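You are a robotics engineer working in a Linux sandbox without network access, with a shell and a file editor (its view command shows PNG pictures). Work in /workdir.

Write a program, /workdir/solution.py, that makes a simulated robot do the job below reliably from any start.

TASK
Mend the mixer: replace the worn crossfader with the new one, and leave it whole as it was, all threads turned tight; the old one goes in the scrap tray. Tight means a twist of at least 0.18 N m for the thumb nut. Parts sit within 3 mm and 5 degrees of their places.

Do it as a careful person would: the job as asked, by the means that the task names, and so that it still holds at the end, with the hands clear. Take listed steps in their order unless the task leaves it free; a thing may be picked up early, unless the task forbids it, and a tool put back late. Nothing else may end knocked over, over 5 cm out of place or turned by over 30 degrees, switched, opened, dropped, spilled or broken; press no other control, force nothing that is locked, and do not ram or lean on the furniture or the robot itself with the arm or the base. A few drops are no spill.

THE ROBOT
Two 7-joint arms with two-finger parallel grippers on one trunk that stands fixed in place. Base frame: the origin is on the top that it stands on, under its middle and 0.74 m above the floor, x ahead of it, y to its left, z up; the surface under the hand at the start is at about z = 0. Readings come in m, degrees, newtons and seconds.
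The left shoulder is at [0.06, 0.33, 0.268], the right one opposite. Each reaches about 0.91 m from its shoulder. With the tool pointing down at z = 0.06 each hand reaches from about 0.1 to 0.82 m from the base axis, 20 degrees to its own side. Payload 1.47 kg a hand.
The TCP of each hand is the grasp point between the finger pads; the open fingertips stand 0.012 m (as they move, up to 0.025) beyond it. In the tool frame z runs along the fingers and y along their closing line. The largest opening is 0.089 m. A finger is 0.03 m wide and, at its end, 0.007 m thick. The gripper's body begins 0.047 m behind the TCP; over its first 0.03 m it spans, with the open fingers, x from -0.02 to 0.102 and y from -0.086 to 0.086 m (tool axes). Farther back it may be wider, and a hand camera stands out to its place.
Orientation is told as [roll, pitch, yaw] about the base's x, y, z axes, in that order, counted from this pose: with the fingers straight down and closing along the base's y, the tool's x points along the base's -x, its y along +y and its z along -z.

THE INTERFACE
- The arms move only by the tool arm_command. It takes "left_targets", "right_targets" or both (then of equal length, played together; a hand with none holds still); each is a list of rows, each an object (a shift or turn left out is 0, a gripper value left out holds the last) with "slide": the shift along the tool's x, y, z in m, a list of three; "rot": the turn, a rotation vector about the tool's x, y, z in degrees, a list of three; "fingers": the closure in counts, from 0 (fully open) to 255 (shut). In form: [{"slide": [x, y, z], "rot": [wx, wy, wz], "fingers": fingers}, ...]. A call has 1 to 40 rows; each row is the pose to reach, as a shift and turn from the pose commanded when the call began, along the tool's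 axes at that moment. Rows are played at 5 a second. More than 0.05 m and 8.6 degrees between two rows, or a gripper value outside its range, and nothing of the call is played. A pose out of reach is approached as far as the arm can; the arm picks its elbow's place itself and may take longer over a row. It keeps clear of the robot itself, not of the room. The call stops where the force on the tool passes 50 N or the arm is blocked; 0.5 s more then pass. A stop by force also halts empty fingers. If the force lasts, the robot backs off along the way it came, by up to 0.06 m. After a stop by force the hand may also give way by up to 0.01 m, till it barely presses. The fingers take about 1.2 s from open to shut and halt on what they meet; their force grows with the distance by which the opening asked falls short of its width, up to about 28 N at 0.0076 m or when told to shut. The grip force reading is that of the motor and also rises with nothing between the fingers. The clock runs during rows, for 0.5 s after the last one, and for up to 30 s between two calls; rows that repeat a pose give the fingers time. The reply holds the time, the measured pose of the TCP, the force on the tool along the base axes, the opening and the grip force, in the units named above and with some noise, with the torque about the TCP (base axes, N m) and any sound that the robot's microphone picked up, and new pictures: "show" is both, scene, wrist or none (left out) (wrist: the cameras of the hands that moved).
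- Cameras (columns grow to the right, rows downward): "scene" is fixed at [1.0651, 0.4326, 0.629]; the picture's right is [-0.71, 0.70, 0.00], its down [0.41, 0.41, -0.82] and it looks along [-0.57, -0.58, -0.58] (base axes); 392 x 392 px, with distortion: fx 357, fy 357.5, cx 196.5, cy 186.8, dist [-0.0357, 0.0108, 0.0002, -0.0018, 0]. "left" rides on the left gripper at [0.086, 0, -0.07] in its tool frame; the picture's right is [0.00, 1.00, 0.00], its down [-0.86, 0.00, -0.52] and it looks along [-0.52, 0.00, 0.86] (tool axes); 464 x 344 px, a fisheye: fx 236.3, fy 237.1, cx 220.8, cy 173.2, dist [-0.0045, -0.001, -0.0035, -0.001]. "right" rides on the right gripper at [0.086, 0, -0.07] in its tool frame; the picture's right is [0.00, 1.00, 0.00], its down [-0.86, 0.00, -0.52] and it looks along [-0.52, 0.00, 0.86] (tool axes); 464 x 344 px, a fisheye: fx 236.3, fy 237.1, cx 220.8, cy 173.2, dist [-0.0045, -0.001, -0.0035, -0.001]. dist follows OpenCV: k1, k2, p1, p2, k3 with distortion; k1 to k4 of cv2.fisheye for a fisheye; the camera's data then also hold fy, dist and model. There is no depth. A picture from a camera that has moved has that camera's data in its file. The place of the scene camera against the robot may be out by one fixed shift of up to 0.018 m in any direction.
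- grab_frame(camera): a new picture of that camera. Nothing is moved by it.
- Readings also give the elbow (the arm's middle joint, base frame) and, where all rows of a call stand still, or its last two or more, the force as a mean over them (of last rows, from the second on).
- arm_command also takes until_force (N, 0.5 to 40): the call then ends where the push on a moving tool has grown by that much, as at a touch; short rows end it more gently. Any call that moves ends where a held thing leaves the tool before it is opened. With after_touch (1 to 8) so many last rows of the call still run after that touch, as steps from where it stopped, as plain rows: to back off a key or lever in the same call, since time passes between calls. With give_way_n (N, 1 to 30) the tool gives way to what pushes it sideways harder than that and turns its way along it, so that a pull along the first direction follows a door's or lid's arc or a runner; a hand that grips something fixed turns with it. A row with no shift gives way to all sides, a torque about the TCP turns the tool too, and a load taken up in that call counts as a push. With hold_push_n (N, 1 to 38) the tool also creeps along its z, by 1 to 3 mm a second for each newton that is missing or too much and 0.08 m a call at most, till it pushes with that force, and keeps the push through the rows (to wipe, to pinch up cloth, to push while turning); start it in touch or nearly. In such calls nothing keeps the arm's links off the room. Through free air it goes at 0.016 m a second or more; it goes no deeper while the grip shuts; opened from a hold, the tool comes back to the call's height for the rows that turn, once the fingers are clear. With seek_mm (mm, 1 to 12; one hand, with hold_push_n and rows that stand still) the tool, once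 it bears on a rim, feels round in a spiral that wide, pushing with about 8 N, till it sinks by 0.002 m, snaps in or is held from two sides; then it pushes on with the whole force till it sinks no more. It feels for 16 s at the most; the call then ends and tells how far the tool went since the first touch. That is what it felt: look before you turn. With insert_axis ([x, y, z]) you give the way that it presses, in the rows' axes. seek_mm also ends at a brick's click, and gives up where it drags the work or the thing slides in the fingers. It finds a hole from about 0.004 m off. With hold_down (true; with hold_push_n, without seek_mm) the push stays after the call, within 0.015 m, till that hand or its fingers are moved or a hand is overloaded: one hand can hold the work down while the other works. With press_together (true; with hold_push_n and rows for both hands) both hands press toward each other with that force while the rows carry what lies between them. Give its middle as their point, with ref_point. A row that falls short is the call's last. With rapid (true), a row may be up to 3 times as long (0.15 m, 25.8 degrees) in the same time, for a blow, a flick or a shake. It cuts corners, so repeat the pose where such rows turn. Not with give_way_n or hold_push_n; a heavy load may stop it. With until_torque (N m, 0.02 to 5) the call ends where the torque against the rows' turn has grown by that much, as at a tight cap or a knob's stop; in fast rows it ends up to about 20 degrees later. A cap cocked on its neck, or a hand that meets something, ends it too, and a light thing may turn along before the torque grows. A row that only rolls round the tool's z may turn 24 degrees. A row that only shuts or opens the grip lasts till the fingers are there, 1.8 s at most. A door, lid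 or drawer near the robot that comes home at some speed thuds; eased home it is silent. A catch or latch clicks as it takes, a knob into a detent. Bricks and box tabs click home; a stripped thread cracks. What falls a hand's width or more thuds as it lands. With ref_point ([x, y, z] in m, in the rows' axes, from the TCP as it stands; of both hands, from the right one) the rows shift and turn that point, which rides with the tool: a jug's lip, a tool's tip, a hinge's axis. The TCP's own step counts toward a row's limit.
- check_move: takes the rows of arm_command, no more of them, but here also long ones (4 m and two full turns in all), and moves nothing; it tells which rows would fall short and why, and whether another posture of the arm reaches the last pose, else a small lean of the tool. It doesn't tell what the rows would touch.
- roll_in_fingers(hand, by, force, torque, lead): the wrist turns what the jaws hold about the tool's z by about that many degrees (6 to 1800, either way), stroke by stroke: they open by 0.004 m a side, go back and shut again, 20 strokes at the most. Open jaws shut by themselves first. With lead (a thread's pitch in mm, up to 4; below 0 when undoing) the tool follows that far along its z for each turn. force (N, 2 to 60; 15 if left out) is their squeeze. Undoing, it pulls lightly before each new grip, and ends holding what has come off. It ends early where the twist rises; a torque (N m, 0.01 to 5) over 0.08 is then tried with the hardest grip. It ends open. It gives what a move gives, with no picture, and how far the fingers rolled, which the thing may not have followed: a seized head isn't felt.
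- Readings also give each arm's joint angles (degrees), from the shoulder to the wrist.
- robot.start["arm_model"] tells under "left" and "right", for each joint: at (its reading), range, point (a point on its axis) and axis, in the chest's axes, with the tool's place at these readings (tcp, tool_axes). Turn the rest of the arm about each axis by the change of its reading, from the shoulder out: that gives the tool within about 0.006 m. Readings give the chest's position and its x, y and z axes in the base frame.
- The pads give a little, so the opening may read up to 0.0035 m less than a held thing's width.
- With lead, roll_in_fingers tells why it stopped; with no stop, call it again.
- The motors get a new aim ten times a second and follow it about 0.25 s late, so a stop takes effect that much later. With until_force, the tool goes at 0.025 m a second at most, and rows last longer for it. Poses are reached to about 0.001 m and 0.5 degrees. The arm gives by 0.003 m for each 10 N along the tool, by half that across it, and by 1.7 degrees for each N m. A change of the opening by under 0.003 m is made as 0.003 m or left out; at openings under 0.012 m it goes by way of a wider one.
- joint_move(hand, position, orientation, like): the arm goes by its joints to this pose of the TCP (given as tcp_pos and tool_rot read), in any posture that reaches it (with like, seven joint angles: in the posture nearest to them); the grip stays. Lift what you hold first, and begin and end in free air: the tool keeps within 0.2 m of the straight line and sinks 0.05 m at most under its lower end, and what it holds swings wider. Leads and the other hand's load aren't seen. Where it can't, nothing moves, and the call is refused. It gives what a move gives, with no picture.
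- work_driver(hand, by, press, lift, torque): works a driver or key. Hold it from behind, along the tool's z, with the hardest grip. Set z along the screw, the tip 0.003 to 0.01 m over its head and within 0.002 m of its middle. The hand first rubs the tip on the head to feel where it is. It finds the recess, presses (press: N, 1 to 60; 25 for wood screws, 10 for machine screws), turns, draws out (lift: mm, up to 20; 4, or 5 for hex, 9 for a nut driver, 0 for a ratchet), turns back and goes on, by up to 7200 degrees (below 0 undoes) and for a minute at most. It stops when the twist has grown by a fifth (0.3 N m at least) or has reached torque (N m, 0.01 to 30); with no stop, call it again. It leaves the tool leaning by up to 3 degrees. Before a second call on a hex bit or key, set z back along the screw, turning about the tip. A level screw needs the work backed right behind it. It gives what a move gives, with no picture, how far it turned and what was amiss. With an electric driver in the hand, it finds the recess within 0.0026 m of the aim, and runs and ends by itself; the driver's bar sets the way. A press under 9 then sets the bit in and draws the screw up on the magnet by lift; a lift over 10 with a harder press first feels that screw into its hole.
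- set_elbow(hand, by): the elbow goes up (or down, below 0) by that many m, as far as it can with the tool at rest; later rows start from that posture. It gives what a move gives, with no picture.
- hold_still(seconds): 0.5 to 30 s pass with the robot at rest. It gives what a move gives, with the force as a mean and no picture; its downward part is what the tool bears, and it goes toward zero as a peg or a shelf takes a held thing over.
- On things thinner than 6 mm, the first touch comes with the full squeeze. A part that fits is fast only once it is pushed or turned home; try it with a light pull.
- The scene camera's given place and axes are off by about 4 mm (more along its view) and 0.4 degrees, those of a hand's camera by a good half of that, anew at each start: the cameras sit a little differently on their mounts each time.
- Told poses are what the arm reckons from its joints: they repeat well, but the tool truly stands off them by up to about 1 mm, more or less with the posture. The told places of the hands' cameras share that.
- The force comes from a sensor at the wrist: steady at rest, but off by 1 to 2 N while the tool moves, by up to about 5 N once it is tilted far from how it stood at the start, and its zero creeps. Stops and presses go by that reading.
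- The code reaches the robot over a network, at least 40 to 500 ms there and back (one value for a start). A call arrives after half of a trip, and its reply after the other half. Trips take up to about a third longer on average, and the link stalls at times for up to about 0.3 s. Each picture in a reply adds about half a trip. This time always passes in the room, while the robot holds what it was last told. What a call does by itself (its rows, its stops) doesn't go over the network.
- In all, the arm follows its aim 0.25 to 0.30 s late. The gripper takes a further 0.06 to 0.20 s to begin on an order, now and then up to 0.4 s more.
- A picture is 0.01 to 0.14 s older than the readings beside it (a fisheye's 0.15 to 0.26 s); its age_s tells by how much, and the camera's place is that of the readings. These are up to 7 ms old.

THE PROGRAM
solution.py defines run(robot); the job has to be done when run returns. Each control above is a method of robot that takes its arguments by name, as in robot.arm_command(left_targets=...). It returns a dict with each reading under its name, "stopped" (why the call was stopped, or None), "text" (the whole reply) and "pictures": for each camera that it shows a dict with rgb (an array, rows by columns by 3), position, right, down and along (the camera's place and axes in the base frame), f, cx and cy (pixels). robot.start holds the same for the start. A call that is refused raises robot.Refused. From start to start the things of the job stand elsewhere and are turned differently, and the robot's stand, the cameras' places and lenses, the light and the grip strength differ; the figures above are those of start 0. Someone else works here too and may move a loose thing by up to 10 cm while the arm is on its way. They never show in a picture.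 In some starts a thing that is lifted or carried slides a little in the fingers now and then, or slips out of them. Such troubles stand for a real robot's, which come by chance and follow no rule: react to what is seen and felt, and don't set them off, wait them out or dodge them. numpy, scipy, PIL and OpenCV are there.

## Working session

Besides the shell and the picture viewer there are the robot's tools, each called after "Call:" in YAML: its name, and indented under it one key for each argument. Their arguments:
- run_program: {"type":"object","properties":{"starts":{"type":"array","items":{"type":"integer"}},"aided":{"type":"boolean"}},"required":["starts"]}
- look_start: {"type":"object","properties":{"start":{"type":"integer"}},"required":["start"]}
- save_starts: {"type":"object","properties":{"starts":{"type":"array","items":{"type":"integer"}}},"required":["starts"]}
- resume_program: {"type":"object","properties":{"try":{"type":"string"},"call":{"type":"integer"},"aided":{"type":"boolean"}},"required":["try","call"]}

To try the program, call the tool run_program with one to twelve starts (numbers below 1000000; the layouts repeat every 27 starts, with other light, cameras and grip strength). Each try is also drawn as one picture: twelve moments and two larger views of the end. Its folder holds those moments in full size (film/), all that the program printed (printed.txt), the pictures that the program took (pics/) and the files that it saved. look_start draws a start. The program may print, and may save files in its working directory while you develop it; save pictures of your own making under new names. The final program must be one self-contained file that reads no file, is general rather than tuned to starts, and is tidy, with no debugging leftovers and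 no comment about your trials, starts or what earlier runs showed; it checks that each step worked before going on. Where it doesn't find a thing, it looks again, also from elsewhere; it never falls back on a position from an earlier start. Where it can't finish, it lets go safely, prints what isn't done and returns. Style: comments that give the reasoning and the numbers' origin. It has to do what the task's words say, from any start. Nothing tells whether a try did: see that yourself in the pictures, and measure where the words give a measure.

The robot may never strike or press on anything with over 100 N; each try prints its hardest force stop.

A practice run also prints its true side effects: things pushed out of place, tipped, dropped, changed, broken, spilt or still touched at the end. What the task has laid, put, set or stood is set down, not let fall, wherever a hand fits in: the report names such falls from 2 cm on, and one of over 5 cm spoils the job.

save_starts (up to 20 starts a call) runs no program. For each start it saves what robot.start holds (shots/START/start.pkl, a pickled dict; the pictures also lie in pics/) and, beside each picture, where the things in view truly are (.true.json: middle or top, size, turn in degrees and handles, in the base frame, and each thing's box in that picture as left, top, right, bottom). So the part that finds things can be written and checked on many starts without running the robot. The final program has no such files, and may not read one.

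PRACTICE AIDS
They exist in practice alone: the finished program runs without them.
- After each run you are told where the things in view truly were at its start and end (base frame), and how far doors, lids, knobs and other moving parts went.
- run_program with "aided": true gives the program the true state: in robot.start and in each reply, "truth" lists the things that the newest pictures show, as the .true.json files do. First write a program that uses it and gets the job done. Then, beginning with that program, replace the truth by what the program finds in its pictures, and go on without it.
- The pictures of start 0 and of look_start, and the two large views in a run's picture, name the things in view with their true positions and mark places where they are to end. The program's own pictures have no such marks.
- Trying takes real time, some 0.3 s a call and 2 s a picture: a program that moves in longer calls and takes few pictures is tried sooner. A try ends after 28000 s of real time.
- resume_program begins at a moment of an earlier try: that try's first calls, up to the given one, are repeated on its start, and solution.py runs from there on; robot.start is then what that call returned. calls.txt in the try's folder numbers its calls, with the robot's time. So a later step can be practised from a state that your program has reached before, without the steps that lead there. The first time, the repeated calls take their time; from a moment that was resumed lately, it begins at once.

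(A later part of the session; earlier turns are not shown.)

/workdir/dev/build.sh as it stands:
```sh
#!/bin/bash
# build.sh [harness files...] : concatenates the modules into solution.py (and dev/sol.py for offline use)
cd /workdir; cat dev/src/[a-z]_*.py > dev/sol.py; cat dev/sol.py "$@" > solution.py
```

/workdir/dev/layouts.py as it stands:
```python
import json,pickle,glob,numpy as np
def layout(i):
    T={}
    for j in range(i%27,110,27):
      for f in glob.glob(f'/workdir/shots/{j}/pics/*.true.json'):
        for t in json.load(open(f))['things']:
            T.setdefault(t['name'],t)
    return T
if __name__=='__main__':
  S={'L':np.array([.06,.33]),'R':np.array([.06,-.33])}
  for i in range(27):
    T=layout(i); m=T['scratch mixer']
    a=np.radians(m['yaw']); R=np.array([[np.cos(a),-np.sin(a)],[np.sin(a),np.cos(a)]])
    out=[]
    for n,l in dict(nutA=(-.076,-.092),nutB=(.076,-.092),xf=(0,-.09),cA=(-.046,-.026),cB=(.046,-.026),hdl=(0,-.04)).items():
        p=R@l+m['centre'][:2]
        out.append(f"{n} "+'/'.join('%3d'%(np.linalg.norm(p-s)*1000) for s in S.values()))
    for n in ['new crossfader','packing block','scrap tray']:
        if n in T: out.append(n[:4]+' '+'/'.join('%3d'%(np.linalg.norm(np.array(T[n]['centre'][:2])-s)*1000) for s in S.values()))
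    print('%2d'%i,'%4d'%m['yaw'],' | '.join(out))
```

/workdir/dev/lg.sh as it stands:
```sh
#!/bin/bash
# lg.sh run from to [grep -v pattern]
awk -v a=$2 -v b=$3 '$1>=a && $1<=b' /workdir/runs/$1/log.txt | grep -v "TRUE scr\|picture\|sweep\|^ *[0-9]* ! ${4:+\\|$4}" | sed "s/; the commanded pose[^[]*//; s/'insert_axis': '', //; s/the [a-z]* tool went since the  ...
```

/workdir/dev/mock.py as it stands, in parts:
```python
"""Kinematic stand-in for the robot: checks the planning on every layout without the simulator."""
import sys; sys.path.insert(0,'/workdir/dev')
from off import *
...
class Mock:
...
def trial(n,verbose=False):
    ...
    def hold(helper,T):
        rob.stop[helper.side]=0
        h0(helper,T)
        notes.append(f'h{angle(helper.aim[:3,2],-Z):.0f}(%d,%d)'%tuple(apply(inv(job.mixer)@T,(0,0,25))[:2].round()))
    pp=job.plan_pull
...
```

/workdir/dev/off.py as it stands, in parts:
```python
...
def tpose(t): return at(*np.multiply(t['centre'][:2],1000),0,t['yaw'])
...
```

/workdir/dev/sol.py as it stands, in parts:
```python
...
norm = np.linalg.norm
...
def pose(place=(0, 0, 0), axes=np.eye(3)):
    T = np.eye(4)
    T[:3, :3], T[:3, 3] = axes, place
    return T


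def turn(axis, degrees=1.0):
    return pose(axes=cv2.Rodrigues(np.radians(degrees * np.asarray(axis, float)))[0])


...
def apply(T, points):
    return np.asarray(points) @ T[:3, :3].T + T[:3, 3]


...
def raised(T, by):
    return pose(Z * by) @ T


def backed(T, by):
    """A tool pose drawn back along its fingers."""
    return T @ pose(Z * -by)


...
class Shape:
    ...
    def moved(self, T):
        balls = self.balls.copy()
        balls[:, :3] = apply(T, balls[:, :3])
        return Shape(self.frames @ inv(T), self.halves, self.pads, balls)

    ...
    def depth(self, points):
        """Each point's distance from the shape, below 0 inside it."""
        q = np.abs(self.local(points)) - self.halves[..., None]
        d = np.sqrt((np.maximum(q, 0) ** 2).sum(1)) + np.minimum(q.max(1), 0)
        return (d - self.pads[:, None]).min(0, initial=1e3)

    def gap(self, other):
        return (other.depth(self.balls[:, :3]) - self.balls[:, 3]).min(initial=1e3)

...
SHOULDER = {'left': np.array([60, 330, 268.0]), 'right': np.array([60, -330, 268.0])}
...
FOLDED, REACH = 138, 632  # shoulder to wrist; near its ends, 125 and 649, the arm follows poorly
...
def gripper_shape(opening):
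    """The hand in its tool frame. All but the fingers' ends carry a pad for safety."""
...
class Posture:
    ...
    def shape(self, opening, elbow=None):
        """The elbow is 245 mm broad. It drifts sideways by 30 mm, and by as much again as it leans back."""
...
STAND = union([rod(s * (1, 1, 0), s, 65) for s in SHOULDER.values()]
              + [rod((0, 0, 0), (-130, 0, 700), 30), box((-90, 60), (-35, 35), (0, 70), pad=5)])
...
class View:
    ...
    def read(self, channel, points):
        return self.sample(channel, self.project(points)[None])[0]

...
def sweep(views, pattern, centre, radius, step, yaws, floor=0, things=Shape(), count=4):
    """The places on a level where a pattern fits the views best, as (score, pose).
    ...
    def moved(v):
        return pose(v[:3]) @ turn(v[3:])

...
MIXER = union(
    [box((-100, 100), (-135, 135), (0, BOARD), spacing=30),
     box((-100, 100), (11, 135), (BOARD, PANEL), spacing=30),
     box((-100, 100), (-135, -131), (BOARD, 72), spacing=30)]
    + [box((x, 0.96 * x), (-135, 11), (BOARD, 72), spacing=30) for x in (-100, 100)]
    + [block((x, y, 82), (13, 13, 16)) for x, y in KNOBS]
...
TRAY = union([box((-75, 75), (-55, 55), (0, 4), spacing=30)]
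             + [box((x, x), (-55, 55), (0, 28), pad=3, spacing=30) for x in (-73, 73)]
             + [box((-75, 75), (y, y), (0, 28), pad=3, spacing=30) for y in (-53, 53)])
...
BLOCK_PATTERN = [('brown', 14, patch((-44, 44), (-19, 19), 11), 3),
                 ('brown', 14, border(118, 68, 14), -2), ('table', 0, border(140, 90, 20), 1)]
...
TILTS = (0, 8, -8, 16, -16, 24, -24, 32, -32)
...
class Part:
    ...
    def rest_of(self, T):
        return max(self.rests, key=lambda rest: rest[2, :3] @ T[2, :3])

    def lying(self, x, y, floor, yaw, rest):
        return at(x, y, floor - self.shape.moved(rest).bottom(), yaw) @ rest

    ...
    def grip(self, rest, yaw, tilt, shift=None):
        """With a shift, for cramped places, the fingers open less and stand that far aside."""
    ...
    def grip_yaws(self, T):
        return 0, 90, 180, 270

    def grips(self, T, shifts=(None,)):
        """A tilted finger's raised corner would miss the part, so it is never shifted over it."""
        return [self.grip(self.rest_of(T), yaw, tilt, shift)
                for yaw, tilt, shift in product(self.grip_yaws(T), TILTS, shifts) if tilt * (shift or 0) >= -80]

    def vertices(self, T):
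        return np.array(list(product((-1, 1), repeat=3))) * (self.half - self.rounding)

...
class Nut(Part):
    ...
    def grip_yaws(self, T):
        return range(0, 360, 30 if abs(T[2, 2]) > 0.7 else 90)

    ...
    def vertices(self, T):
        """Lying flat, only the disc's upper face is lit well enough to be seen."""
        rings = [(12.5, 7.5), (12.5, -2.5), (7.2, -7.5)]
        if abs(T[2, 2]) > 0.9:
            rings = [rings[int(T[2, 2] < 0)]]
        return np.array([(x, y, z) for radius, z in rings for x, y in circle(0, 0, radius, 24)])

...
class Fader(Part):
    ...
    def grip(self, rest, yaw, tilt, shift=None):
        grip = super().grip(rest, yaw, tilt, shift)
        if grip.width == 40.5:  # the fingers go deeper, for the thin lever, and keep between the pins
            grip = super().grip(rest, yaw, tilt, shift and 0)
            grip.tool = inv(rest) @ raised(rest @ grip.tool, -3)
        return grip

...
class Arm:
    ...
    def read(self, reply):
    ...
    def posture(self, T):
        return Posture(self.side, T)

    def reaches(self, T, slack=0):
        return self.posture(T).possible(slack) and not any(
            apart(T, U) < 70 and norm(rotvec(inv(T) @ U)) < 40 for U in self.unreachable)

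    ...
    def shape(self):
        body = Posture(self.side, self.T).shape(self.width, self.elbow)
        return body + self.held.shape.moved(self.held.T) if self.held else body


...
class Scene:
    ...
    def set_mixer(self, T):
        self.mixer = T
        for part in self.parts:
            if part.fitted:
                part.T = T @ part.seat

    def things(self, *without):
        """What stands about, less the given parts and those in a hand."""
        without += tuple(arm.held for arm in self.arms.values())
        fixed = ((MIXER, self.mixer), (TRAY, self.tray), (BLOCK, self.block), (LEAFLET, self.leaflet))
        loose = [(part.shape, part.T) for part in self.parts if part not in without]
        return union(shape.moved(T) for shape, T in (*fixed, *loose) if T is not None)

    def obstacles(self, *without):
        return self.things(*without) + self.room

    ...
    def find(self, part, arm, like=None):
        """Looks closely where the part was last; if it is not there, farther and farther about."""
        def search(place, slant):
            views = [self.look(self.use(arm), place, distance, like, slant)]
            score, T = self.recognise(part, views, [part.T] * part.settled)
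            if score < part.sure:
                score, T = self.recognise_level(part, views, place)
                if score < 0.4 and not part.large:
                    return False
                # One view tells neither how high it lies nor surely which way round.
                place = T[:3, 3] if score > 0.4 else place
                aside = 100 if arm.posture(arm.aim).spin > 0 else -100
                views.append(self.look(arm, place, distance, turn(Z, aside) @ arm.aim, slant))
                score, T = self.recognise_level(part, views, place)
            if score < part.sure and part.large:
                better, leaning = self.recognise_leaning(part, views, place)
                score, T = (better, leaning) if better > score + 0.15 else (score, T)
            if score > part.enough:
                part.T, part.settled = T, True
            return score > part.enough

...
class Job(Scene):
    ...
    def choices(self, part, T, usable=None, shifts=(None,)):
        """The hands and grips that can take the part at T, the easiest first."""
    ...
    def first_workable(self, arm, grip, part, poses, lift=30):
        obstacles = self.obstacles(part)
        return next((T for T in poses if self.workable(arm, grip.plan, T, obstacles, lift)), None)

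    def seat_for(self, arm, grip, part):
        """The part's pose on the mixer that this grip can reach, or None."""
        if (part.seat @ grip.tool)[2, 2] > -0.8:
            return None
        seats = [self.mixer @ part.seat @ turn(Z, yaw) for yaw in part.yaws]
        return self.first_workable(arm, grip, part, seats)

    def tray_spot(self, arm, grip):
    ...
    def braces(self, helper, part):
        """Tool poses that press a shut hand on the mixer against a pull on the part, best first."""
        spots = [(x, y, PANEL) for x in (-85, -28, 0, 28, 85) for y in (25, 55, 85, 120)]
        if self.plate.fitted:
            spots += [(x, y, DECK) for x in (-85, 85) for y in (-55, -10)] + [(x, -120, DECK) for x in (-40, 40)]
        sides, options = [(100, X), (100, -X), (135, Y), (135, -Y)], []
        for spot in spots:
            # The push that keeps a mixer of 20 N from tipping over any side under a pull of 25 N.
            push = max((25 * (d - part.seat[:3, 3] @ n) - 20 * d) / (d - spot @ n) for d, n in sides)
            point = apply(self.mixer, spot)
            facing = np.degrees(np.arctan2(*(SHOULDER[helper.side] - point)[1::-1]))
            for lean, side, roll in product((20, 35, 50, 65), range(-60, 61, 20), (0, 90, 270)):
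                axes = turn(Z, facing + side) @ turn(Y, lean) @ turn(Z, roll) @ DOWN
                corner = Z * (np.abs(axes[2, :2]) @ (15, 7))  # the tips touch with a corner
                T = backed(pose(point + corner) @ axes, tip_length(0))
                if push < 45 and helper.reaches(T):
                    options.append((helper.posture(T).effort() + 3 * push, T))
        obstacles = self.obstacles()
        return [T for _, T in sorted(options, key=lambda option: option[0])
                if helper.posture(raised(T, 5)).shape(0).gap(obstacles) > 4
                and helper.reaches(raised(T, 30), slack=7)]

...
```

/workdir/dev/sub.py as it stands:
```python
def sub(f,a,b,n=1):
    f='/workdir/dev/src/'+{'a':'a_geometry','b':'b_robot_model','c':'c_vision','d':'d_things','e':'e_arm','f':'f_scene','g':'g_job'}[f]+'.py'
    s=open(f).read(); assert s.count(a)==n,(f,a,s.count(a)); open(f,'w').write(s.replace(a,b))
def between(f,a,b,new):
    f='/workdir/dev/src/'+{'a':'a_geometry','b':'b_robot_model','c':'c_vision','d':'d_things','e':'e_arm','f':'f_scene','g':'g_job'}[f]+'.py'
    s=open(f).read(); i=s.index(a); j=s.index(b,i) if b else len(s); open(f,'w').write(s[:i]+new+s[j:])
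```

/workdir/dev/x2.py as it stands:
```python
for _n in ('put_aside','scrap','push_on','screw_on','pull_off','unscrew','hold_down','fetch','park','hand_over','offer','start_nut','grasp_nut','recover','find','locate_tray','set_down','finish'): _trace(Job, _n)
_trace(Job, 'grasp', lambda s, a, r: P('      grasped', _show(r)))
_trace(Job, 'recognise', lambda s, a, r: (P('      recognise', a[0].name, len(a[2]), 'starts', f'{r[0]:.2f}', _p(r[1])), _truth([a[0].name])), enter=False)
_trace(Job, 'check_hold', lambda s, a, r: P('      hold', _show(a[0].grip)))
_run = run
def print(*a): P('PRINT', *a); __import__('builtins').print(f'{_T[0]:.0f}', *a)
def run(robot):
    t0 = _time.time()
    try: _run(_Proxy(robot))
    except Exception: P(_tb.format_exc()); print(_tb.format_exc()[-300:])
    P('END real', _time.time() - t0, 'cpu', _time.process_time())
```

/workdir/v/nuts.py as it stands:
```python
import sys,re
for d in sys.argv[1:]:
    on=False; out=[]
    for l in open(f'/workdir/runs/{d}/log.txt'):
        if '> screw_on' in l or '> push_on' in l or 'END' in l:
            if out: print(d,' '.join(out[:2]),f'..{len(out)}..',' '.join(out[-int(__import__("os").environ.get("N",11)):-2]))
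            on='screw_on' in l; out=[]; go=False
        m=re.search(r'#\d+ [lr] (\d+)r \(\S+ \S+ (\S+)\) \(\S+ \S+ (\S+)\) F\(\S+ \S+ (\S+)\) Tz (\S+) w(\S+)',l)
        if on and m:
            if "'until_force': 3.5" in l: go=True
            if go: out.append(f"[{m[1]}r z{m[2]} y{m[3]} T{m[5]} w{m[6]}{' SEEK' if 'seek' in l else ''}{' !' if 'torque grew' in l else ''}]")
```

```bash
cd /workdir; cp -r dev/src dev/bak/src030; cat > /tmp/e1.py <<'EOF'
import sys; sys.path.insert(0,'/workdir/dev')
from sub import *
sub('g', """        seats = [self.mixer @ part.seat @ turn(Z, yaw) for yaw in part.yaws]
        return self.first_workable(arm, grip, part, seats)
""", """        yaws = part.yaws if self.failures > 1 else (0,)  # by preference the same way round as before
        return self.first_workable(arm, grip, part, [self.mixer @ part.seat @ turn(Z, yaw) for yaw in yaws])
""")
sub('f', """                part.T, part.settled = T, True
            return score""", """                part.T, part.settled = part.likeliest(T), True
            return score""")
sub('d', """    def lying(self, x, y, floor, yaw, rest):""", """    def likeliest(self, T):
        \"\"\"Of the poses that look just like T, the one with the same side up and ahead as before.\"\"\"
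        before = self.T[:3, :3] * [[1], [1], [3]]
        return max((T @ turn(Z, yaw) for yaw in self.yaws), key=lambda U: np.sum(U[:3, :3] * before))

    def lying(self, x, y, floor, yaw, rest):""")
EOF
python3 /tmp/e1.py; dev/build.sh dev/harness.py dev/x2.py; OMP_NUM_THREADS=1 timeout 575 python3 dev/mock.py 2>&1 | sed 's/h[0-9]*([-0-9,]*) //g' | cut -c1-200 | sort -n
```

```text
0 ok 891s cpu 41 | L|L|L|<270> L|<270> L|L|L Re @459,-210,89|Re L @459,-209,90|L|<270> L|<270> L|L|L|L
1 ok 821s cpu 31 | L|L|L|<270> L|<270> L|L|L|Re L @389,-280,90|L|<270> L|<270> L|L|L|L
2 ok 814s cpu 32 | L|L|L|<270> L|<270> L|L|L|Re L @459,-210,90|L|<270> L|<270> L|L|L|L
3 ok 911s cpu 34 | L|R|L|<270> R|<270> L|L|L|R32x R8e L @530,279,89|L|<270> R|<270> L|L|R|L
4 ok 1114s cpu 32 | L8|L8|L|<80> L24|<270> L|L|L8 Re @460,-279,90|Re L8 @460,-279,89|L|<80> L24|<270> L|L|L8|L8
5 ok 853s cpu 36 | L|L|L|<270> L|<270> L|L|L|R8x R8e L @669,-70,90|L|<270> L|<270> L|L|L|L
6 ok 844s cpu 31 | L|L|L|<270> R|<270> L|L|L|R16e L @460,280,90|L|<270> R|<270> L|L|L|L
7 ok 1137s cpu 34 | L|L|L|<110> L24|<270> L|L|L Re @459,-209,89|R8e L @459,-280,89|L|<110> L24|<270> L|L|L|L
8 ok 799s cpu 31 | L|L|L|<270> L|<270> L|L|L|R16e L @459,-279,90|L|<270> L|<270> L|L|L|L
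9 ok 1041s cpu 33 | L8|L|L|<120> L16|<270> L|L|L8|R8e L8 @530,279,90|L|<120> L16|<270> L|L|L|L8
10 ok 1061s cpu 43 | R|R|R|<270> R|<120> R24|R|R|R8e Le R @530,279,239|R|<270> R|<120> R24|R|R|R
11 ok 849s cpu 35 | L|L|L|<270> L|<270> L|L|L|R8e L @460,-280,89|L|<270> L|<270> L|L|L|L
12 ok 871s cpu 33 | L|L|L|<270> R|<270> L|L|L|R16x R8e L @529,280,89|L|<270> R|<270> L|L|L|L
13 ok 849s cpu 34 | L|L|L|<270> L|<270> L|L|L|R8e L @670,-140,89|L|<270> L|<270> L|L|L|L
14 ok 804s cpu 35 | L|L|L|<270> L|<270> L|L|L|R8e L @670,0,89|L|<270> L|<270> L|L|L|L
15 ok 878s cpu 35 | L|L|L|<270> R|<270> L|L|L|R16x Re L @389,-279,90|L|<270> R|<270> L|L|L|L
16 ok 807s cpu 32 | L|L|L|<270> L|<270> L|L|L|Re L @459,-210,90|L|<270> L|<270> L|L|R|L
18 ok 826s cpu 34 | L|L|L|<270> L|<270> L|L|L|Le R-24 @530,-69,90|L|<270> L|<270> L|L|L|L
19 ok 1142s cpu 36 | L|R|L|<120> R24|<270> L|R|L Re @389,-279,90|Re L @390,-280,90|R|<120> R24|<270> L|L|R|L
20 ok 961s cpu 28 | L|L|L|<270> L|<140> L16|L|L|Re L @389,-279,90|L|<270> L|<140> L16|L|L|L
21 ok 900s cpu 33 | L|L|L|<270> R|<270> L|L|L|R8x Re L @389,-279,89|L|<270> R|<270> L|L|L|L
22 ok 859s cpu 51 | L|L|L|<270> R|<270> L|L|L|R16x Re L @459,-209,90|L|<270> R|<270> L|L|L|L
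23 ok 822s cpu 29 | L|L|L|<270> L|<270> L|L|L|R16e L @460,-279,89|L|<270> L|<270> L|L|L|L
24 ok 983s cpu 27 | L|L|L|<270> L|<130> L24|L|L|Rx R8e L @459,280,90|L|<270> L|<130> L24|L|L|L
25 ok 1155s cpu 44 | L|R|L|<270> L|<150> R-8|L|R|L-32x L8e R @319,139,130|L|<270> L|<150> R-8|L|R|L
26 ok 796s cpu 34 | L|L|L|<270> L|<270> L|L|L|R16e L @459,-279,90|L|<270> L|<270> L|L|L|L
```

```bash
cd /workdir; for r in runs/030_*; do echo "$r leant=$(grep -c leant $r/log.txt) J1=$(grep -o 'J1=[-0-9]*' $r/log.txt | cut -d= -f2 | sort -n | sed -n '1p;$p' | xargs) refused=$(grep -c REFUSED $r/log.txt) $(grep 'END real' $r/log.txt | cut -c1-50) $(grep -o "'heard', '[a-z ,]*'" $r/log.txt | sort | uniq -c | xargs)"; done | cut -c1-220; python3 v/nuts.py $(ls runs | grep ^030) 2>&1 | tail -13
```

```text
runs/030_start105 leant=0 J1=-118 94 refused=0 1210 END real 2042.5184054374695 cpu 48.569376278 4 heard, pop 4 heard, snap
runs/030_start106 leant=0 J1=70 166 refused=0 1428 END real 2263.1134536266327 cpu 71.587747078 4 heard, pop 4 heard, snap
runs/030_start108 leant=0 J1=75 85 refused=0 1240 END real 1762.768452167511 cpu 55.408229081 4 heard, pop 4 heard, snap
runs/030_start110 leant=0 J1=-72 101 refused=0 1321 END real 1850.566992521286 cpu 88.001601647 4 heard, pop 4 heard, snap 1 heard, thud
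runs/030_start112 leant=0 J1= refused=0 1497 END real 2224.461008787155 cpu 58.855919649 4 heard, pop 4 heard, snap
runs/030_start115 leant=0 J1=83 88 refused=0 1424 END real 2155.6739377975464 cpu 56.481335735 4 heard, pop 4 heard, snap
runs/030_start118 leant=0 J1= refused=0 1468 END real 2156.1646044254303 cpu 78.463843615 4 heard, pop 4 heard, snap 2 heard, thud
runs/030_start127 leant=0 J1=86 87 refused=0 1537 END real 2143.6115481853485 cpu 51.157416039 4 heard, pop 4 heard, snap
runs/030_start128 leant=0 J1=72 81 refused=0 1215 END real 2084.1957647800446 cpu 47.540433864 4 heard, pop 4 heard, snap
runs/030_start44 leant=0 J1= refused=0   69 END real 135.92461824417114 cpu 37.669083575 
runs/030_start79 leant=0 J1=70 166 refused=0 1532 END real 2270.1174540519714 cpu 80.807409355 4 heard, pop 4 heard, snap
runs/030_start83 leant=0 J1=77 87 refused=0 1059 END real 1786.3496670722961 cpu 46.565561971 4 heard, pop 4 heard, snap
030_start112 [6r z107.8 y-60 T0.02 w25.6] [13r z107.0 y30 T0.03 w25.6] ..25.. [15r z103.3 y-61 T0.01 w25.2] [13r z102.7 y29 T0.04 w25.2] [15r z102.9 y-61 T0.03 w25.2] [34r z102.3 y31 T-0.07 w25.2 !] [15r z103.2 y-60 T0.00 w25.2] [2r z103.1 y-64 T0.24 w25.2] [2r z103.1 y-68 T0.20 w25.2] [2r z103.1 y-72 T0.24 w25.2] [2r z103.1 y-76 T0.29 w25.6]
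030_start115 [6r z115.4 y-149 T-0.06 w25.6] [5r z111.8 y-149 T-0.06 w25.6 SEEK] ..87.. [17r z107.6 y-149 T0.01 w25.6] [15r z107.2 y147 T-0.14 w25.2 !] [2r z107.3 y144 T0.17 w25.6] [2r z107.2 y140 T0.16 w25.6] [2r z107.3 y136 T0.10 w25.6] [2r z107.3 y132 T0.10 w25.2] [2r z107.3 y127 T0.05 w24.8] [2r z107.3 y124 T0.19 w24.8] [2r z107.4 y120 T0.27 w24.8]
030_start115 [6r z107.5 y-59 T-0.03 w25.2] [13r z106.9 y31 T0.01 w25.2] ..24.. [13r z103.9 y31 T0.01 w24.8] [15r z103.8 y-59 T0.01 w24.8] [13r z103.3 y31 T-0.04 w24.8] [15r z102.8 y-59 T0.01 w24.8] [34r z102.2 y31 T-0.12 w24.8 !] [15r z102.4 y-58 T0.08 w24.8] [2r z102.4 y-62 T0.18 w24.8] [2r z102.4 y-66 T0.18 w24.8] [2r z102.3 y-70 T0.29 w24.8]
030_start118 [6r z110.6 y-34 T-0.02 w25.3] [5r z107.0 y-34 T0.01 w24.9 SEEK] ..25.. [13r z102.7 y56 T0.01 w24.9] [15r z103.3 y-34 T-0.01 w24.9] [13r z102.5 y56 T0.01 w24.9] [15r z102.0 y-34 T-0.01 w24.9] [34r z101.1 y56 T0.08 w24.9] [15r z101.3 y-34 T-0.06 w24.9] [2r z101.2 y-38 T0.13 w24.9] [2r z101.2 y-42 T0.12 w24.9] [2r z101.2 y-46 T0.24 w24.9]
030_start118 [6r z110.4 y-104 T-0.05 w25.3] [15r z109.9 y146 T0.07 w25.3] ..139.. [2r z105.5 y157 T0.12 w24.9] [2r z105.5 y154 T0.16 w24.9] [16r z106.3 y-104 T-0.07 w25.6] [2r z106.3 y-108 T0.08 w25.6] [2r z106.0 y-112 T0.04 w25.3] [2r z105.9 y-116 T0.08 w24.9] [2r z105.9 y-119 T0.14 w24.9] [2r z105.8 y-124 T0.17 w24.9] [2r z105.8 y-128 T0.24 w24.9]
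030_start127 [6r z111.5 y-96 T-0.04 w25.6] [16r z111.6 y144 T0.09 w25.6] ..125.. [14r z109.8 y145 T0.09 w24.8] [18r z109.1 y-95 T0.02 w24.8] [2r z109.1 y-99 T0.02 w24.8] [2r z109.0 y-103 T0.01 w24.8] [2r z109.0 y-107 T0.03 w24.8] [2r z108.8 y-111 T0.02 w24.8] [2r z108.8 y-115 T0.01 w24.8] [14r z109.1 y155 T-0.14 w24.8 !] [2r z109.1 y152 T0.35 w24.8]
030_start127 [6r z106.7 y-66 T-0.03 w24.8] [13r z106.0 y24 T0.03 w24.8] ..25.. [15r z103.3 y-65 T0.03 w24.8] [13r z102.6 y24 T0.03 w24.8] [15r z102.8 y-65 T0.02 w24.8] [34r z102.1 y24 T-0.11 w24.8 !] [15r z101.6 y-65 T-0.05 w24.8] [2r z101.6 y-69 T0.19 w24.8] [2r z101.6 y-73 T0.20 w24.8] [2r z101.5 y-77 T0.22 w24.8] [2r z101.5 y-81 T0.30 w24.8]
030_start128 [6r z107.8 y-73 T0.00 w25.2] [13r z107.3 y17 T0.02 w24.9] ..27.. [15r z102.1 y-72 T0.01 w24.9] [34r z101.3 y18 T0.02 w24.9] [15r z102.1 y-72 T0.01 w24.9] [34r z102.0 y-99 T-0.01 w24.9 !] [2r z101.9 y-102 T0.12 w24.9] [2r z101.9 y-106 T0.21 w24.9] [2r z101.9 y-110 T0.24 w24.9] [2r z101.8 y-114 T0.24 w24.9] [2r z101.8 y-118 T0.31 w24.9]
030_start128 [6r z109.9 y-122 T-0.01 w25.5] [18r z109.7 y97 T0.05 w25.5] ..37.. [20r z107.6 y-122 T-0.03 w25.5] [18r z107.2 y97 T0.03 w25.2] [20r z107.2 y-122 T0.00 w25.5] [18r z106.7 y97 T0.03 w25.5] [20r z107.0 y-122 T-0.01 w24.9] [18r z106.4 y97 T0.03 w24.9] [20r z105.9 y-123 T-0.02 w25.2] [18r z105.9 y156 T-0.05 w25.2 !] [2r z106.0 y153 T0.26 w25.2]
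030_start79 [6r z107.4 y-117 T-0.01 w24.8] [13r z106.6 y-28 T0.01 w24.8] ..25.. [15r z104.1 y-118 T-0.01 w24.8] [13r z103.5 y-28 T0.01 w24.8] [15r z103.9 y-118 T0.00 w24.8] [34r z103.3 y-28 T0.01 w24.8] [15r z102.9 y-118 T-0.02 w24.8] [34r z102.9 y-122 T-0.10 w24.8 !] [2r z102.9 y-125 T0.15 w24.8] [2r z102.9 y-129 T0.20 w24.8] [2r z102.9 y-133 T0.26 w24.8]
030_start79 [6r z113.0 y-38 T0.02 w25.7] [5r z109.7 y-38 T0.01 w25.7 SEEK] ..43.. [20r z104.0 y-99 T-0.06 w25.7 !] [2r z104.0 y-102 T0.19 w25.7] [2r z104.1 y-107 T0.26 w25.7] [2r z104.1 y-111 T0.17 w25.7] [2r z104.0 y-115 T0.11 w25.1] [2r z104.0 y-119 T0.08 w25.1] [2r z104.2 y-122 T0.22 w24.8] [2r z104.2 y-127 T0.25 w24.8] [2r z104.1 y-130 T0.33 w24.8]
030_start83 [6r z107.7 y-61 T0.02 w25.3] [13r z107.2 y29 T0.05 w25.3] ..27.. [15r z103.2 y-61 T0.02 w24.9] [34r z102.8 y29 T0.06 w24.9] [15r z102.7 y-61 T0.00 w24.9] [34r z102.7 y-71 T0.03 w24.9 !] [2r z102.7 y-75 T0.18 w24.9] [2r z102.7 y-79 T0.20 w24.9] [2r z102.7 y-83 T0.25 w24.9] [2r z102.7 y-87 T0.26 w24.9] [2r z102.6 y-91 T0.32 w24.9]
030_start83 [6r z107.1 y-51 T0.03 w25.5] [13r z106.7 y39 T0.06 w25.5] ..29.. [15r z102.6 y-51 T-0.02 w25.5] [2r z102.6 y-55 T0.11 w25.5] [2r z102.6 y-59 T0.19 w25.5] [2r z102.6 y-63 T0.12 w25.3] [2r z102.6 y-67 T0.15 w24.9] [2r z102.6 y-71 T0.21 w24.9] [2r z102.5 y-75 T0.26 w24.4] [2r z102.5 y-79 T0.28 w24.9] [2r z102.5 y-82 T0.31 w24.9]
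```

```bash
cd /workdir; for s in 106 79 105; do echo == $s; grep -E "J1=-?1[0-9][0-9]|> (hold_down|hand_over|fetch|grasp )" runs/030_start$s/log.txt | sed 's/F(.*j7/j7/; s/{.*//; s/  */ /g' | grep -B1 "J1=" | cut -c1-120 | awk 'NR<=26'; done
```

```text
== 106
 167 > hold_down left (109.1 -33.6 96.3) yaw 28.7 up (0.00 0.77 -0.64)
 183 #98 l 10r (92.5 -46.3 147.6) (54 2 -152) j7 176 J1=166 
 184 #99 l set_elbow (93.2 -46.0 147.3) (54 2 -152) j7 176 J1=166 
 185 #100 l 1r (109.2 -34.0 127.7) (50 -0 -151) j7 174 J1=156 EL397 
 186 #101 l set_elbow (109.4 -34.0 127.7) (50 -0 -151) j7 175 J1=156 EL398 
 189 #102 l 13r (109.4 -34.3 95.1) (50 -0 -151) j7 176 J1=155 EL404 
 190 #103 l 2r (109.3 -34.2 94.9) (51 -0 -151) j7 176 J1=155 EL406 
 191 #104 l 2r (109.3 -34.0 94.7) (51 -0 -151) j7 175 J1=154 EL408 
 192 #105 l 1r (109.2 -34.0 94.7) (51 -0 -151) j7 176 J1=154 EL409 
 197 > grasp right grip(w14 (0.0 0.0 19.6) z(0.00 0.00 -1.00)) channel fader cap
 224 #126 l 5r (108.7 -33.4 130.7) (53 -1 -151) j7 172 J1=154 EL407 
 226 #127 l set_elbow (109.1 -33.8 131.0) (53 -1 -151) j7 175 J1=155 EL406 
 228 #128 l 9r (272.6 87.4 300.6) (38 10 -156) j7 123 J1=126 EL552 
--
 773 > grasp left grip(w40 (-6.6 21.7 9.3) z(0.53 -0.85 -0.00)) new crossfader
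 776 #359 l 3r (79.4 153.6 146.3) (-7 -1 117) j7 39 J1=102 EL553 
 777 #360 l 4r (89.1 168.8 146.0) (-13 -10 88) j7 17 J1=110 EL533 
 779 #361 l 4r (98.8 184.1 145.9) (-10 -23 59) j7 -5 J1=118 EL504 
 780 #362 l set_elbow (98.8 184.1 145.6) (-10 -23 59) j7 -6 J1=116 EL508 
 781 #363 l 5r (105.7 196.6 117.2) (0 -32 34) j7 -22 J1=120 EL470 
 782 #364 l 2r (106.1 196.5 59.8) (0 -32 34) j7 -18 J1=120 EL415 
 784 #365 l 7r (120.6 206.7 31.4) (0 -32 34) j7 -16 J1=115 EL394 
 786 #366 l 1r (120.6 206.7 31.4) (0 -32 34) j7 -16 J1=115 EL395 
 788 #367 l 3r (120.8 207.2 55.9) (0 -32 34) j7 -20 J1=115 EL436 
 793 #368 l 8r (149.7 218.1 156.8) (4 -20 45) j7 -34 J1=104 EL568 
== 79
 182 > hold_down left (107.0 -33.2 96.3) yaw 28.4 up (0.00 0.77 -0.64)
 198 #103 l 9r (89.1 -44.0 148.5) (54 2 -153) j7 175 J1=166 
 199 #104 l set_elbow (89.9 -44.0 148.4) (54 2 -153) j7 175 J1=166 
 200 #105 l 2r (106.1 -31.6 127.5) (50 -0 -152) j7 173 J1=156 EL400 
 202 #106 l set_elbow (106.0 -31.7 127.6) (50 -0 -152) j7 175 J1=156 EL399 
 205 #107 l 13r (106.9 -31.8 94.4) (50 -0 -152) j7 175 J1=154 EL408 
 206 #108 l 2r (106.5 -31.9 94.3) (51 -0 -152) j7 176 J1=155 EL408 
 207 #109 l 2r (106.4 -31.8 94.1) (51 -0 -152) j7 175 J1=154 EL410 
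 208 #110 l 1r (106.4 -31.7 94.1) (52 -0 -152) j7 175 J1=154 EL410 
 209 #111 l 1r (106.4 -31.6 94.0) (52 -0 -152) j7 175 J1=154 EL412 
 215 > grasp right grip(w14 (0.0 0.0 19.6) z(0.00 0.00 -1.00)) channel fader cap
 244 #132 l 5r (104.9 -31.2 130.1) (53 -1 -152) j7 172 J1=154 EL410 
 245 #133 l set_elbow (105.0 -31.2 130.0) (53 -1 -152) j7 176 J1=154 EL408 
 248 #134 l 9r (270.3 88.6 300.4) (39 10 -157) j7 121 J1=122 EL565 
--
 821 > grasp left grip(w40 (-6.6 21.7 9.3) z(0.53 -0.85 -0.00)) new crossfader
 830 #367 l 6r (104.2 193.6 60.4) (-0 -32 34) j7 -24 J1=106 EL426 
 832 #368 l 1r (104.2 193.7 60.4) (-0 -32 34) j7 -24 J1=106 EL427 
 834 #369 l 7r (118.9 203.6 30.8) (-0 -32 34) j7 -21 J1=101 EL397 
 836 #370 l 1r (118.8 203.5 30.9) (-0 -32 34) j7 -21 J1=101 EL398 
 838 #371 l 3r (118.8 203.5 56.1) (-0 -32 34) j7 -25 J1=104 EL441 
== 105
 11 #7 r 8r (480.3 -330.3 380.3) (0 -0 -147) j7 -20 J1=-118 EL-404 
```

```bash
cd /workdir; W=150 dev/lg.sh 030_start106 165 240 "view\|mixer (\| r " | sed 's/F(.*w/w/' | head -36; W=150 dev/lg.sh 030_start105 0 20 "view" | sed 's/F(.*w/w/'
```

```text
 167 > hold_down left (109.1 -33.6 96.3) yaw 28.7 up (0.00 0.77 -0.64)
 170 #94 l 1r (480.7 499.8 379.8) (0 0 -180) w0.0 j7 -21 
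 174 #95 l 10r (424.6 429.5 604.5) (-16 12 -175) w0.0 j7 -6 
 177 #96 l 10r (258.8 191.6 375.7) (20 15 -160) w0.0 j7 26 
 178 #97 l set_elbow (259.1 191.9 375.7) (20 15 -160) w0.0 j7 38 EL397 {'by': (0.017155699235791987)} 
 183 #98 l 10r (92.5 -46.3 147.6) (54 2 -152) w0.0 j7 176 J1=166 
 184 #99 l set_elbow (93.2 -46.0 147.3) (54 2 -152) w0.0 j7 176 J1=166 {'by': (0.3327772128486178)} 
 185 #100 l 1r (109.2 -34.0 127.7) (50 -0 -151) w0.0 j7 174 J1=156 EL397 
 186 #101 l set_elbow (109.4 -34.0 127.7) (50 -0 -151) w0.0 j7 175 J1=156 EL398 {'by': (0.34128457259214406)} 
 189 #102 l 13r (109.4 -34.3 95.1) (50 -0 -151) w 12: TOUCH
 190 #103 l 2r (109.3 -34.2 94.9) (51 -0 -151) w0.0 j7 176 J1=155 EL406 
 191 #104 l 2r (109.3 -34.0 94.7) (51 -0 -151) w0.0 j7 175 J1=154 EL408 
 192 #105 l 1r (109.2 -34.0 94.7) (51 -0 -151) w0.0 j7 176 J1=154 EL409 
 197 > grasp right grip(w14 (0.0 0.0 19.6) z(0.00 0.00 -1.00)) channel fader cap
 202 grasped grip(w14 (-0.0 0.0 19.5) z(0.00 0.00 -1.00))
 205 > park right
 205 > set_down right (370.0 60.0 8.5) yaw -97.5
 215 > put_aside channel fader cap
 215 > pull_off channel fader cap
 222 > locate_mixer left (199.9 -147.1 106.3) yaw -7.5 up (0.00 0.00 -1.00)
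 224 #126 l 5r (108.7 -33.4 130.7) (53 -1 -151) w0.0 j7 172 J1=154 EL407 
 226 #127 l set_elbow (109.1 -33.8 131.0) (53 -1 -151) w0.0 j7 175 J1=155 EL406 {'by': (0.35399315830812284)} 
 228 #128 l 9r (272.6 87.4 300.6) (38 10 -156) w0.0 j7 123 J1=126 EL552 
 230 #129 l set_elbow (273.4 87.3 300.3) (38 10 -156) w0.0 j7 76 EL540 {'by': (0.19253174536927076)} 
 232 #130 l 4r (369.0 194.9 369.0) (22 12 -166) w0.0 j7 51 EL515 
 233 #131 l set_elbow (369.0 194.6 369.0) (22 12 -166) w0.0 j7 34 EL430 {'by': (0.029397450966802297)} 
 235 #132 l 8r (536.7 382.4 489.4) (-4 3 177) w0.0 j7 -12 
 237 #133 l 5r (478.0 500.8 380.7) (-0 0 -180) w0.0 j7 -19 
 240 #134 l 10r (287.1 126.2 380.2) (-0 0 176) w0.0 j7 34 
 0 > survey
 2 #1 l 4r (479.5 190.4 380.7) (0 0 0) w88.9 j7 -149 J1=94 EL391 
 2 #2 l 1r (480.2 190.8 380.4) (0 0 0) w88.9 j7 -149 J1=94 
 5 #3 l 8r (480.3 190.5 380.0) (-0 -0 149) w88.9 j7 -8 
 7 #4 l joint_move (480.1 190.7 380.5) (0 -0 149) w88.9 j7 -13 {'position': '', 'orientation': '', 'like': ''} 
 8 #5 r 4r (480.3 -330.3 380.2) (-0 0 0) w88.9 j7 -147 J1=-86 EL-508 
 9 #6 r 1r (480.3 -330.2 379.8) (-0 0 0) w88.9 j7 -147 J1=-86 EL-508 
 11 #7 r 8r (480.3 -330.3 380.3) (0 -0 -147) w88.9 j7 -20 J1=-118 EL-404 
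 15 #8 r joint_move (479.8 -330.0 379.4) (0 0 -147) w88.9 j7 -32 {'position': '', 'orientation': '', 'like': ''} 
 17 #9 l 5r (570.3 359.2 379.9) (0 22 170) w88.9 j7 -16 
 19 #11 r 4r (570.5 -360.0 379.4) (0 22 -170) w88.9 j7 -16 
 19 TRUE new crossfader (687 -96 9) 106.0 90
 19 TRUE packing block (700 -190 7) 90.0 0
 19 > calibrate left
```

```bash
cd /workdir; cat > /tmp/e1.py <<'EOF'
import sys; sys.path.insert(0,'/workdir/dev')
from sub import *
sub('g', """                if push < 45 and helper.reaches(T):
""", """                # An arm that is all but folded would swing its elbow down to get there.
                if push < 45 and helper.reaches(T) and helper.posture(T).stretch > FOLDED + 40:
""")
EOF
python3 /tmp/e1.py; dev/build.sh dev/harness.py dev/x2.py; sed -i "s/notes.append(f'h{angle(helper.aim\[:3,2\],-Z):.0f}(%d,%d)'/notes.append(f'h{angle(helper.aim[:3,2],-Z):.0f}s{helper.posture(T).stretch:.0f}(%d,%d)'/" dev/mock.py; OMP_NUM_THREADS=1 python3 dev/mock.py 25 | cut -c1-250
cat > v/reach.py <<'EOF'
import sys,os; sys.path.insert(0,'/workdir/dev')
from mock import *
import sol
if len(sys.argv)>1: sol.TILTS=sol.TILTS+tuple(s*int(a) for a in sys.argv[1].split(',') for s in (1,-1))
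pid=os.fork()
for n in [i for i in range(27) if i!=17][pid>0::2]:
    L=layout(n); rob=Mock(n); job=Job(rob); rng=np.random.default_rng(n)
    job.leaflet=tpose(L['leaflet']); job.set_mixer(tpose(L['scratch mixer'])); job.tray=tpose(L['scrap tray'])
    job.block=sweep(rob.views,BLOCK_PATTERN,(500,0),600,6,np.arange(0,180,10),things=job.things())[0][1]
    t=L['new crossfader']; T0=pose(np.multiply(t['centre'],1000)*(1,1,0)+Z*9)@turn(Z,t['yaw'])@turn(X,90)@pose(Z*-6); res=[]
    for lo,hi,N in ((0,3,8),(50,100,20)):
        bad=[];k=0
        while k<N:
            d=apply(turn(Z,rng.uniform(0,360)),X*rng.uniform(lo,hi)); job.new.T=T=pose(T0[:3,3]+d)@turn(Z,rng.uniform(-3,3))@pose(axes=T0[:3,:3])
            if lo and job.new.shape.moved(T).gap(job.things(job.new)+STAND)<10: continue
            k+=1
            if not any(next(job.choices(job.new,T,shifts=s),None) for s in ([None],[0],[-10,10])): bad.append(tuple(T[:2,3].round().astype(int).tolist()))
        res.append(bad)
    if res[0] or res[1]: print(n,T0[:2,3].round(),len(res[0]),'/8',len(res[1]),'/20',res[1][:4],flush=True)
if pid: os.wait()
EOF
OMP_NUM_THREADS=1 timeout 250 python3 v/reach.py | sort -n; echo; OMP_NUM_THREADS=1 timeout 250 python3 v/reach.py 40,48 | sort -n
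```

```text
25 ok 1164s cpu 38 | h35s241(-28,55) L|h50s223(-40,-120) R|h65s205(85,25) L|<270> L|<150> R-8|L|h20s400(28,25) R|L-32x L8e R @320,139,130|L|<270> L|<150> R-8|L|R|L
3 [800. -11.] 0 /8 11 /20 [(862, -61), (762, 28), (855, -36), (818, 79)]
5 [729. -73.] 0 /8 1 /20 [(812, -32)]
6 [ 777. -185.] 0 /8 10 /20 [(840, -197), (863, -148), (814, -135), (831, -151)]
8 [ 807. -255.] 0 /8 3 /20 [(900, -224), (887, -268), (882, -202)]
9 [709. -49.] 0 /8 1 /20 [(770, -24)]
10 [ 785. -327.] 0 /8 1 /20 [(871, -299)]
11 [ 729. -147.] 0 /8 8 /20 [(783, -63), (820, -133), (790, -85), (803, -117)]
12 [ 777. -131.] 0 /8 6 /20 [(866, -93), (873, -118), (820, -53), (833, -89)]
13 [ 771. -209.] 0 /8 1 /20 [(862, -177)]
15 [ 798. -133.] 0 /8 2 /20 [(875, -96), (825, -40)]
21 [ 781. -170.] 0 /8 3 /20 [(731, -90), (859, -217), (852, -176)]
22 [ 783. -153.] 0 /8 9 /20 [(863, -183), (864, -159), (875, -181), (754, -78)]
24 [681. -98.] 0 /8 7 /20 [(752, -49), (737, -44), (719, -62), (713, -50)]
25 [120. 216.] 6 /8 0 /20 []
26 [783. -74.] 0 /8 2 /20 [(866, -40), (853, -90)]

3 [800. -11.] 0 /8 11 /20 [(862, -61), (762, 28), (855, -36), (818, 79)]
5 [729. -73.] 0 /8 1 /20 [(812, -32)]
6 [ 777. -185.] 0 /8 10 /20 [(840, -197), (863, -148), (814, -135), (831, -151)]
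8 [ 807. -255.] 0 /8 2 /20 [(900, -224), (882, -202)]
9 [709. -49.] 0 /8 1 /20 [(770, -24)]
11 [ 729. -147.] 0 /8 7 /20 [(783, -63), (820, -133), (790, -85), (803, -117)]
12 [ 777. -131.] 0 /8 6 /20 [(866, -93), (873, -118), (820, -53), (833, -89)]
15 [ 798. -133.] 0 /8 1 /20 [(875, -96)]
21 [ 781. -170.] 0 /8 3 /20 [(731, -90), (859, -217), (852, -176)]
22 [ 783. -153.] 0 /8 6 /20 [(875, -181), (754, -78), (740, -80), (747, -77)]
24 [681. -98.] 0 /8 7 /20 [(752, -49), (737, -44), (719, -62), (713, -50)]
25 [120. 216.] 6 /8 0 /20 []
26 [783. -74.] 0 /8 1 /20 [(866, -40)]
```

```bash
cd /workdir; cat > /tmp/t.py <<'EOF'
import sys,os,re; sys.path.insert(0,'/workdir/dev')
from off import *
seen=set(); N=0
for d in sorted(os.listdir('runs')):
    f=f'runs/{d}/log.txt'
    if not os.path.exists(f): continue
    n=int(d.split('start')[1]); txt=open(f).read()
    if 'DROP' in txt or n%27==17: continue
    i=txt.find('> push_on new')
    if i<0: continue
    j=txt.find('grasped',i); N+=1
    L=layout(n%27); p0=np.multiply(L['new crossfader']['centre'][:2],1000)
    ps=[np.array(list(map(float,m))) for m in re.findall(r'TRUE new crossfader \((\S+) (\S+) \S+\)',txt[i:j])]
    if ps and norm(ps[-1]-p0)>20:
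        M=MIXER.moved(tpose(L['scratch mixer'])); P=np.r_[ps[-1],9][None]
        print(d,n%27,'new',p0,'->',ps[-1],round(norm(ps[-1]-p0)),'shoulder',[round(min(norm(p-s[:2]) for s in SHOULDER.values())) for p in (p0,ps[-1])],'mixer',M.depth(P).round(),'tray',TRAY.moved(tpose(L['scrap tray'])).depth(P).round())
    i=txt.find('> push_on fader plate'); j=txt.find('> offer',i)
    ps=[np.array(list(map(float,m))) for m in re.findall(r'TRUE fader plate \((\S+) (\S+) \S+\)',txt[i:j])] if i>0 else []
    if ps and norm(ps[-1]-ps[0])>20: print(d,n%27,'plate',ps[0],'->',ps[-1],round(norm(ps[-1]-ps[0])),'shoulder',[round(min(norm(p-s[:2]) for s in SHOULDER.values())) for p in (ps[0],ps[-1])])
print(N)
EOF
python3 /tmp/t.py
cat > /tmp/t2.py <<'EOF'
import sys; sys.path.insert(0,'/workdir/dev')
from mock import *
n=25
L=layout(n); rob=Mock(n); job=Job(rob)
job.leaflet=tpose(L['leaflet']); job.set_mixer(tpose(L['scratch mixer'])); job.tray=tpose(L['scrap tray'])
job.block=sweep(rob.views,BLOCK_PATTERN,(500,0),600,6,np.arange(0,180,10),things=job.things())[0][1]
t=L['new crossfader']; T=job.new.T=pose(np.multiply(t['centre'],1000)*(1,1,0)+Z*9)@turn(Z,t['yaw'])@turn(X,90)@pose(Z*-6)
arm=job.arms['left']; ob=job.obstacles(job.new)
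for yaw in (0,90,180,270):
  for tilt in (-56,-48,-40,-32,-16,0,16,32,40,48,56):
    g=job.new.grip(job.new.rest_of(T),yaw,tilt); U=T@g.tool; ps=[arm.posture(V) for V in (U,backed(U,34),raised(U,30))]
    if ps[0].stretch>115 and abs(ps[0].spin)<160: print(yaw,tilt,g.width,'stretch',[round(p.stretch) for p in ps],'spin',round(ps[0].spin),'bend',round(ps[0].bend),'room',round(ps[0].room),'gap',[round(p.shape(g.opening).gap(ob)) for p in ps[:2]],'hand',round(gripper_shape(round(g.opening)).moved(U).gap(ob)))
EOF
python3 /tmp/t2.py
```

```text
016_start31 4 new [ 557. -147.] -> [ 478. -172.] 83 shoulder [530, 447] mixer [134.] tray [63.]
016_start45 18 new [522.  -6.] -> [465. -33.] 63 shoulder [564, 502] mixer [128.] tray [84.]
029_start96 15 plate [681. 300.] -> [740. 289.] 60 shoulder [622, 681]
030_start108 0 plate [691. 340.] -> [747. 371.] 64 shoulder [631, 688]
030_start115 7 plate [560. 250.] -> [542. 301.] 54 shoulder [506, 483]
51
0 -56 40.5 stretch [230, 250, 225] spin -6 bend 65 room 2 gap [-32, -13] hand -32
0 -48 40.5 stretch [201, 219, 198] spin -10 bend 60 room 14 gap [-16, 6] hand -16
0 -40 40.5 stretch [171, 188, 170] spin -16 bend 55 room 25 gap [0, 24] hand 0
0 -32 40.5 stretch [142, 158, 144] spin -24 bend 51 room 32 gap [2, 16] hand 4
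0 32 40.5 stretch [121, 136, 123] spin -151 bend 51 room 114 gap [-18, -4] hand 3
90 -56 76.0 stretch [297, 324, 295] spin 1 bend 72 room 212 gap [-33, -14] hand -33
90 -48 76.0 stretch [265, 290, 265] spin 1 bend 66 room 224 gap [-18, -7] hand -18
90 -40 76.0 stretch [232, 255, 234] spin 1 bend 60 room 199 gap [-7, -7] hand -7
90 -32 76.0 stretch [198, 219, 201] spin 2 bend 54 room 163 gap [-6, 10] hand -6
90 -16 76.0 stretch [126, 143, 133] spin 3 bend 45 room 92 gap [-14, 2] hand 9
90 16 76.0 stretch [128, 130, 132] spin 70 bend 15 room 40 gap [-55, -57] hand -55
180 -56 40.5 stretch [208, 226, 201] spin 6 bend 63 room 193 gap [-32, -13] hand -32
180 -48 40.5 stretch [179, 195, 174] spin 11 bend 58 room 170 gap [-16, 6] hand -16
180 -40 40.5 stretch [150, 165, 148] spin 18 bend 54 room 144 gap [0, 10] hand 0
180 -32 40.5 stretch [121, 136, 123] spin 29 bend 51 room 114 gap [-18, -4] hand 3
180 32 40.5 stretch [142, 158, 144] spin 156 bend 51 room 32 gap [2, 16] hand 4
270 -16 76.0 stretch [128, 130, 132] spin -110 bend 15 room 40 gap [-65, -67] hand -65
```

```bash
cd /workdir; cat > /tmp/e1.py <<'EOF'
import sys; sys.path.insert(0,'/workdir/dev')
from sub import *
between('d', "    def grips(self, T, shifts=(None,)):", "    def vertices(self, T):", '''    def grips(self, T, shifts=(None,)):
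        """A tilted finger's raised corner would miss the part, so it is never shifted over it."""
        tilts = TILTS if None in shifts else TILTS + (37, -37)  # at 40 the hand meets the table
        return [self.grip(self.rest_of(T), yaw, tilt, shift)
                for yaw, tilt, shift in product(self.grip_yaws(T), tilts, shifts)
                if tilt * (shift or 0) >= -80]

''')
EOF
python3 /tmp/e1.py; dev/build.sh dev/harness.py dev/x2.py; OMP_NUM_THREADS=1 timeout 250 python3 v/reach.py | sort -n | grep "^25\|^24"; OMP_NUM_THREADS=1 timeout 500 python3 dev/mock.py | cut -c1-200 | grep -v "^[0-9]* ok" ; echo mock done; cat dev/x4.py
```

```text
24 [681. -98.] 0 /8 7 /20 [(752, -49), (737, -44), (719, -62), (713, -50)]
mock done


# ---- fault injection: lets the held part fall somewhere along a carry
_travel0 = Scene.travel
_DROPS = {'n': 0, 'rng': None}
def _travel(self, arm, goal, opening=None):
    if _DROPS['rng'] is None:
        _DROPS['rng'] = np.random.default_rng(int(abs(self.robot.start['left_tcp_pos'][0]) * 1e4))
    rng = _DROPS['rng']
    if arm.held and _DROPS['n'] < 3 and apart(arm.aim, goal) > 60 and rng.random() < (0.06 if arm.held is self.plate else 0.2):
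        path = self.route(arm, goal)
        if path:
            _DROPS['n'] += 1
            arm.play(path[:rng.integers(1, len(path))])
            print('INJECT drop', arm.held.name, arm.held.T[:3, 3].round())
            arm.play([min(arm.grip.width + 12, OPEN)]); arm.play([arm.aim] * 2); arm.play([SHUT])
    return _travel0(self, arm, goal, opening)
Scene.travel = _travel
```

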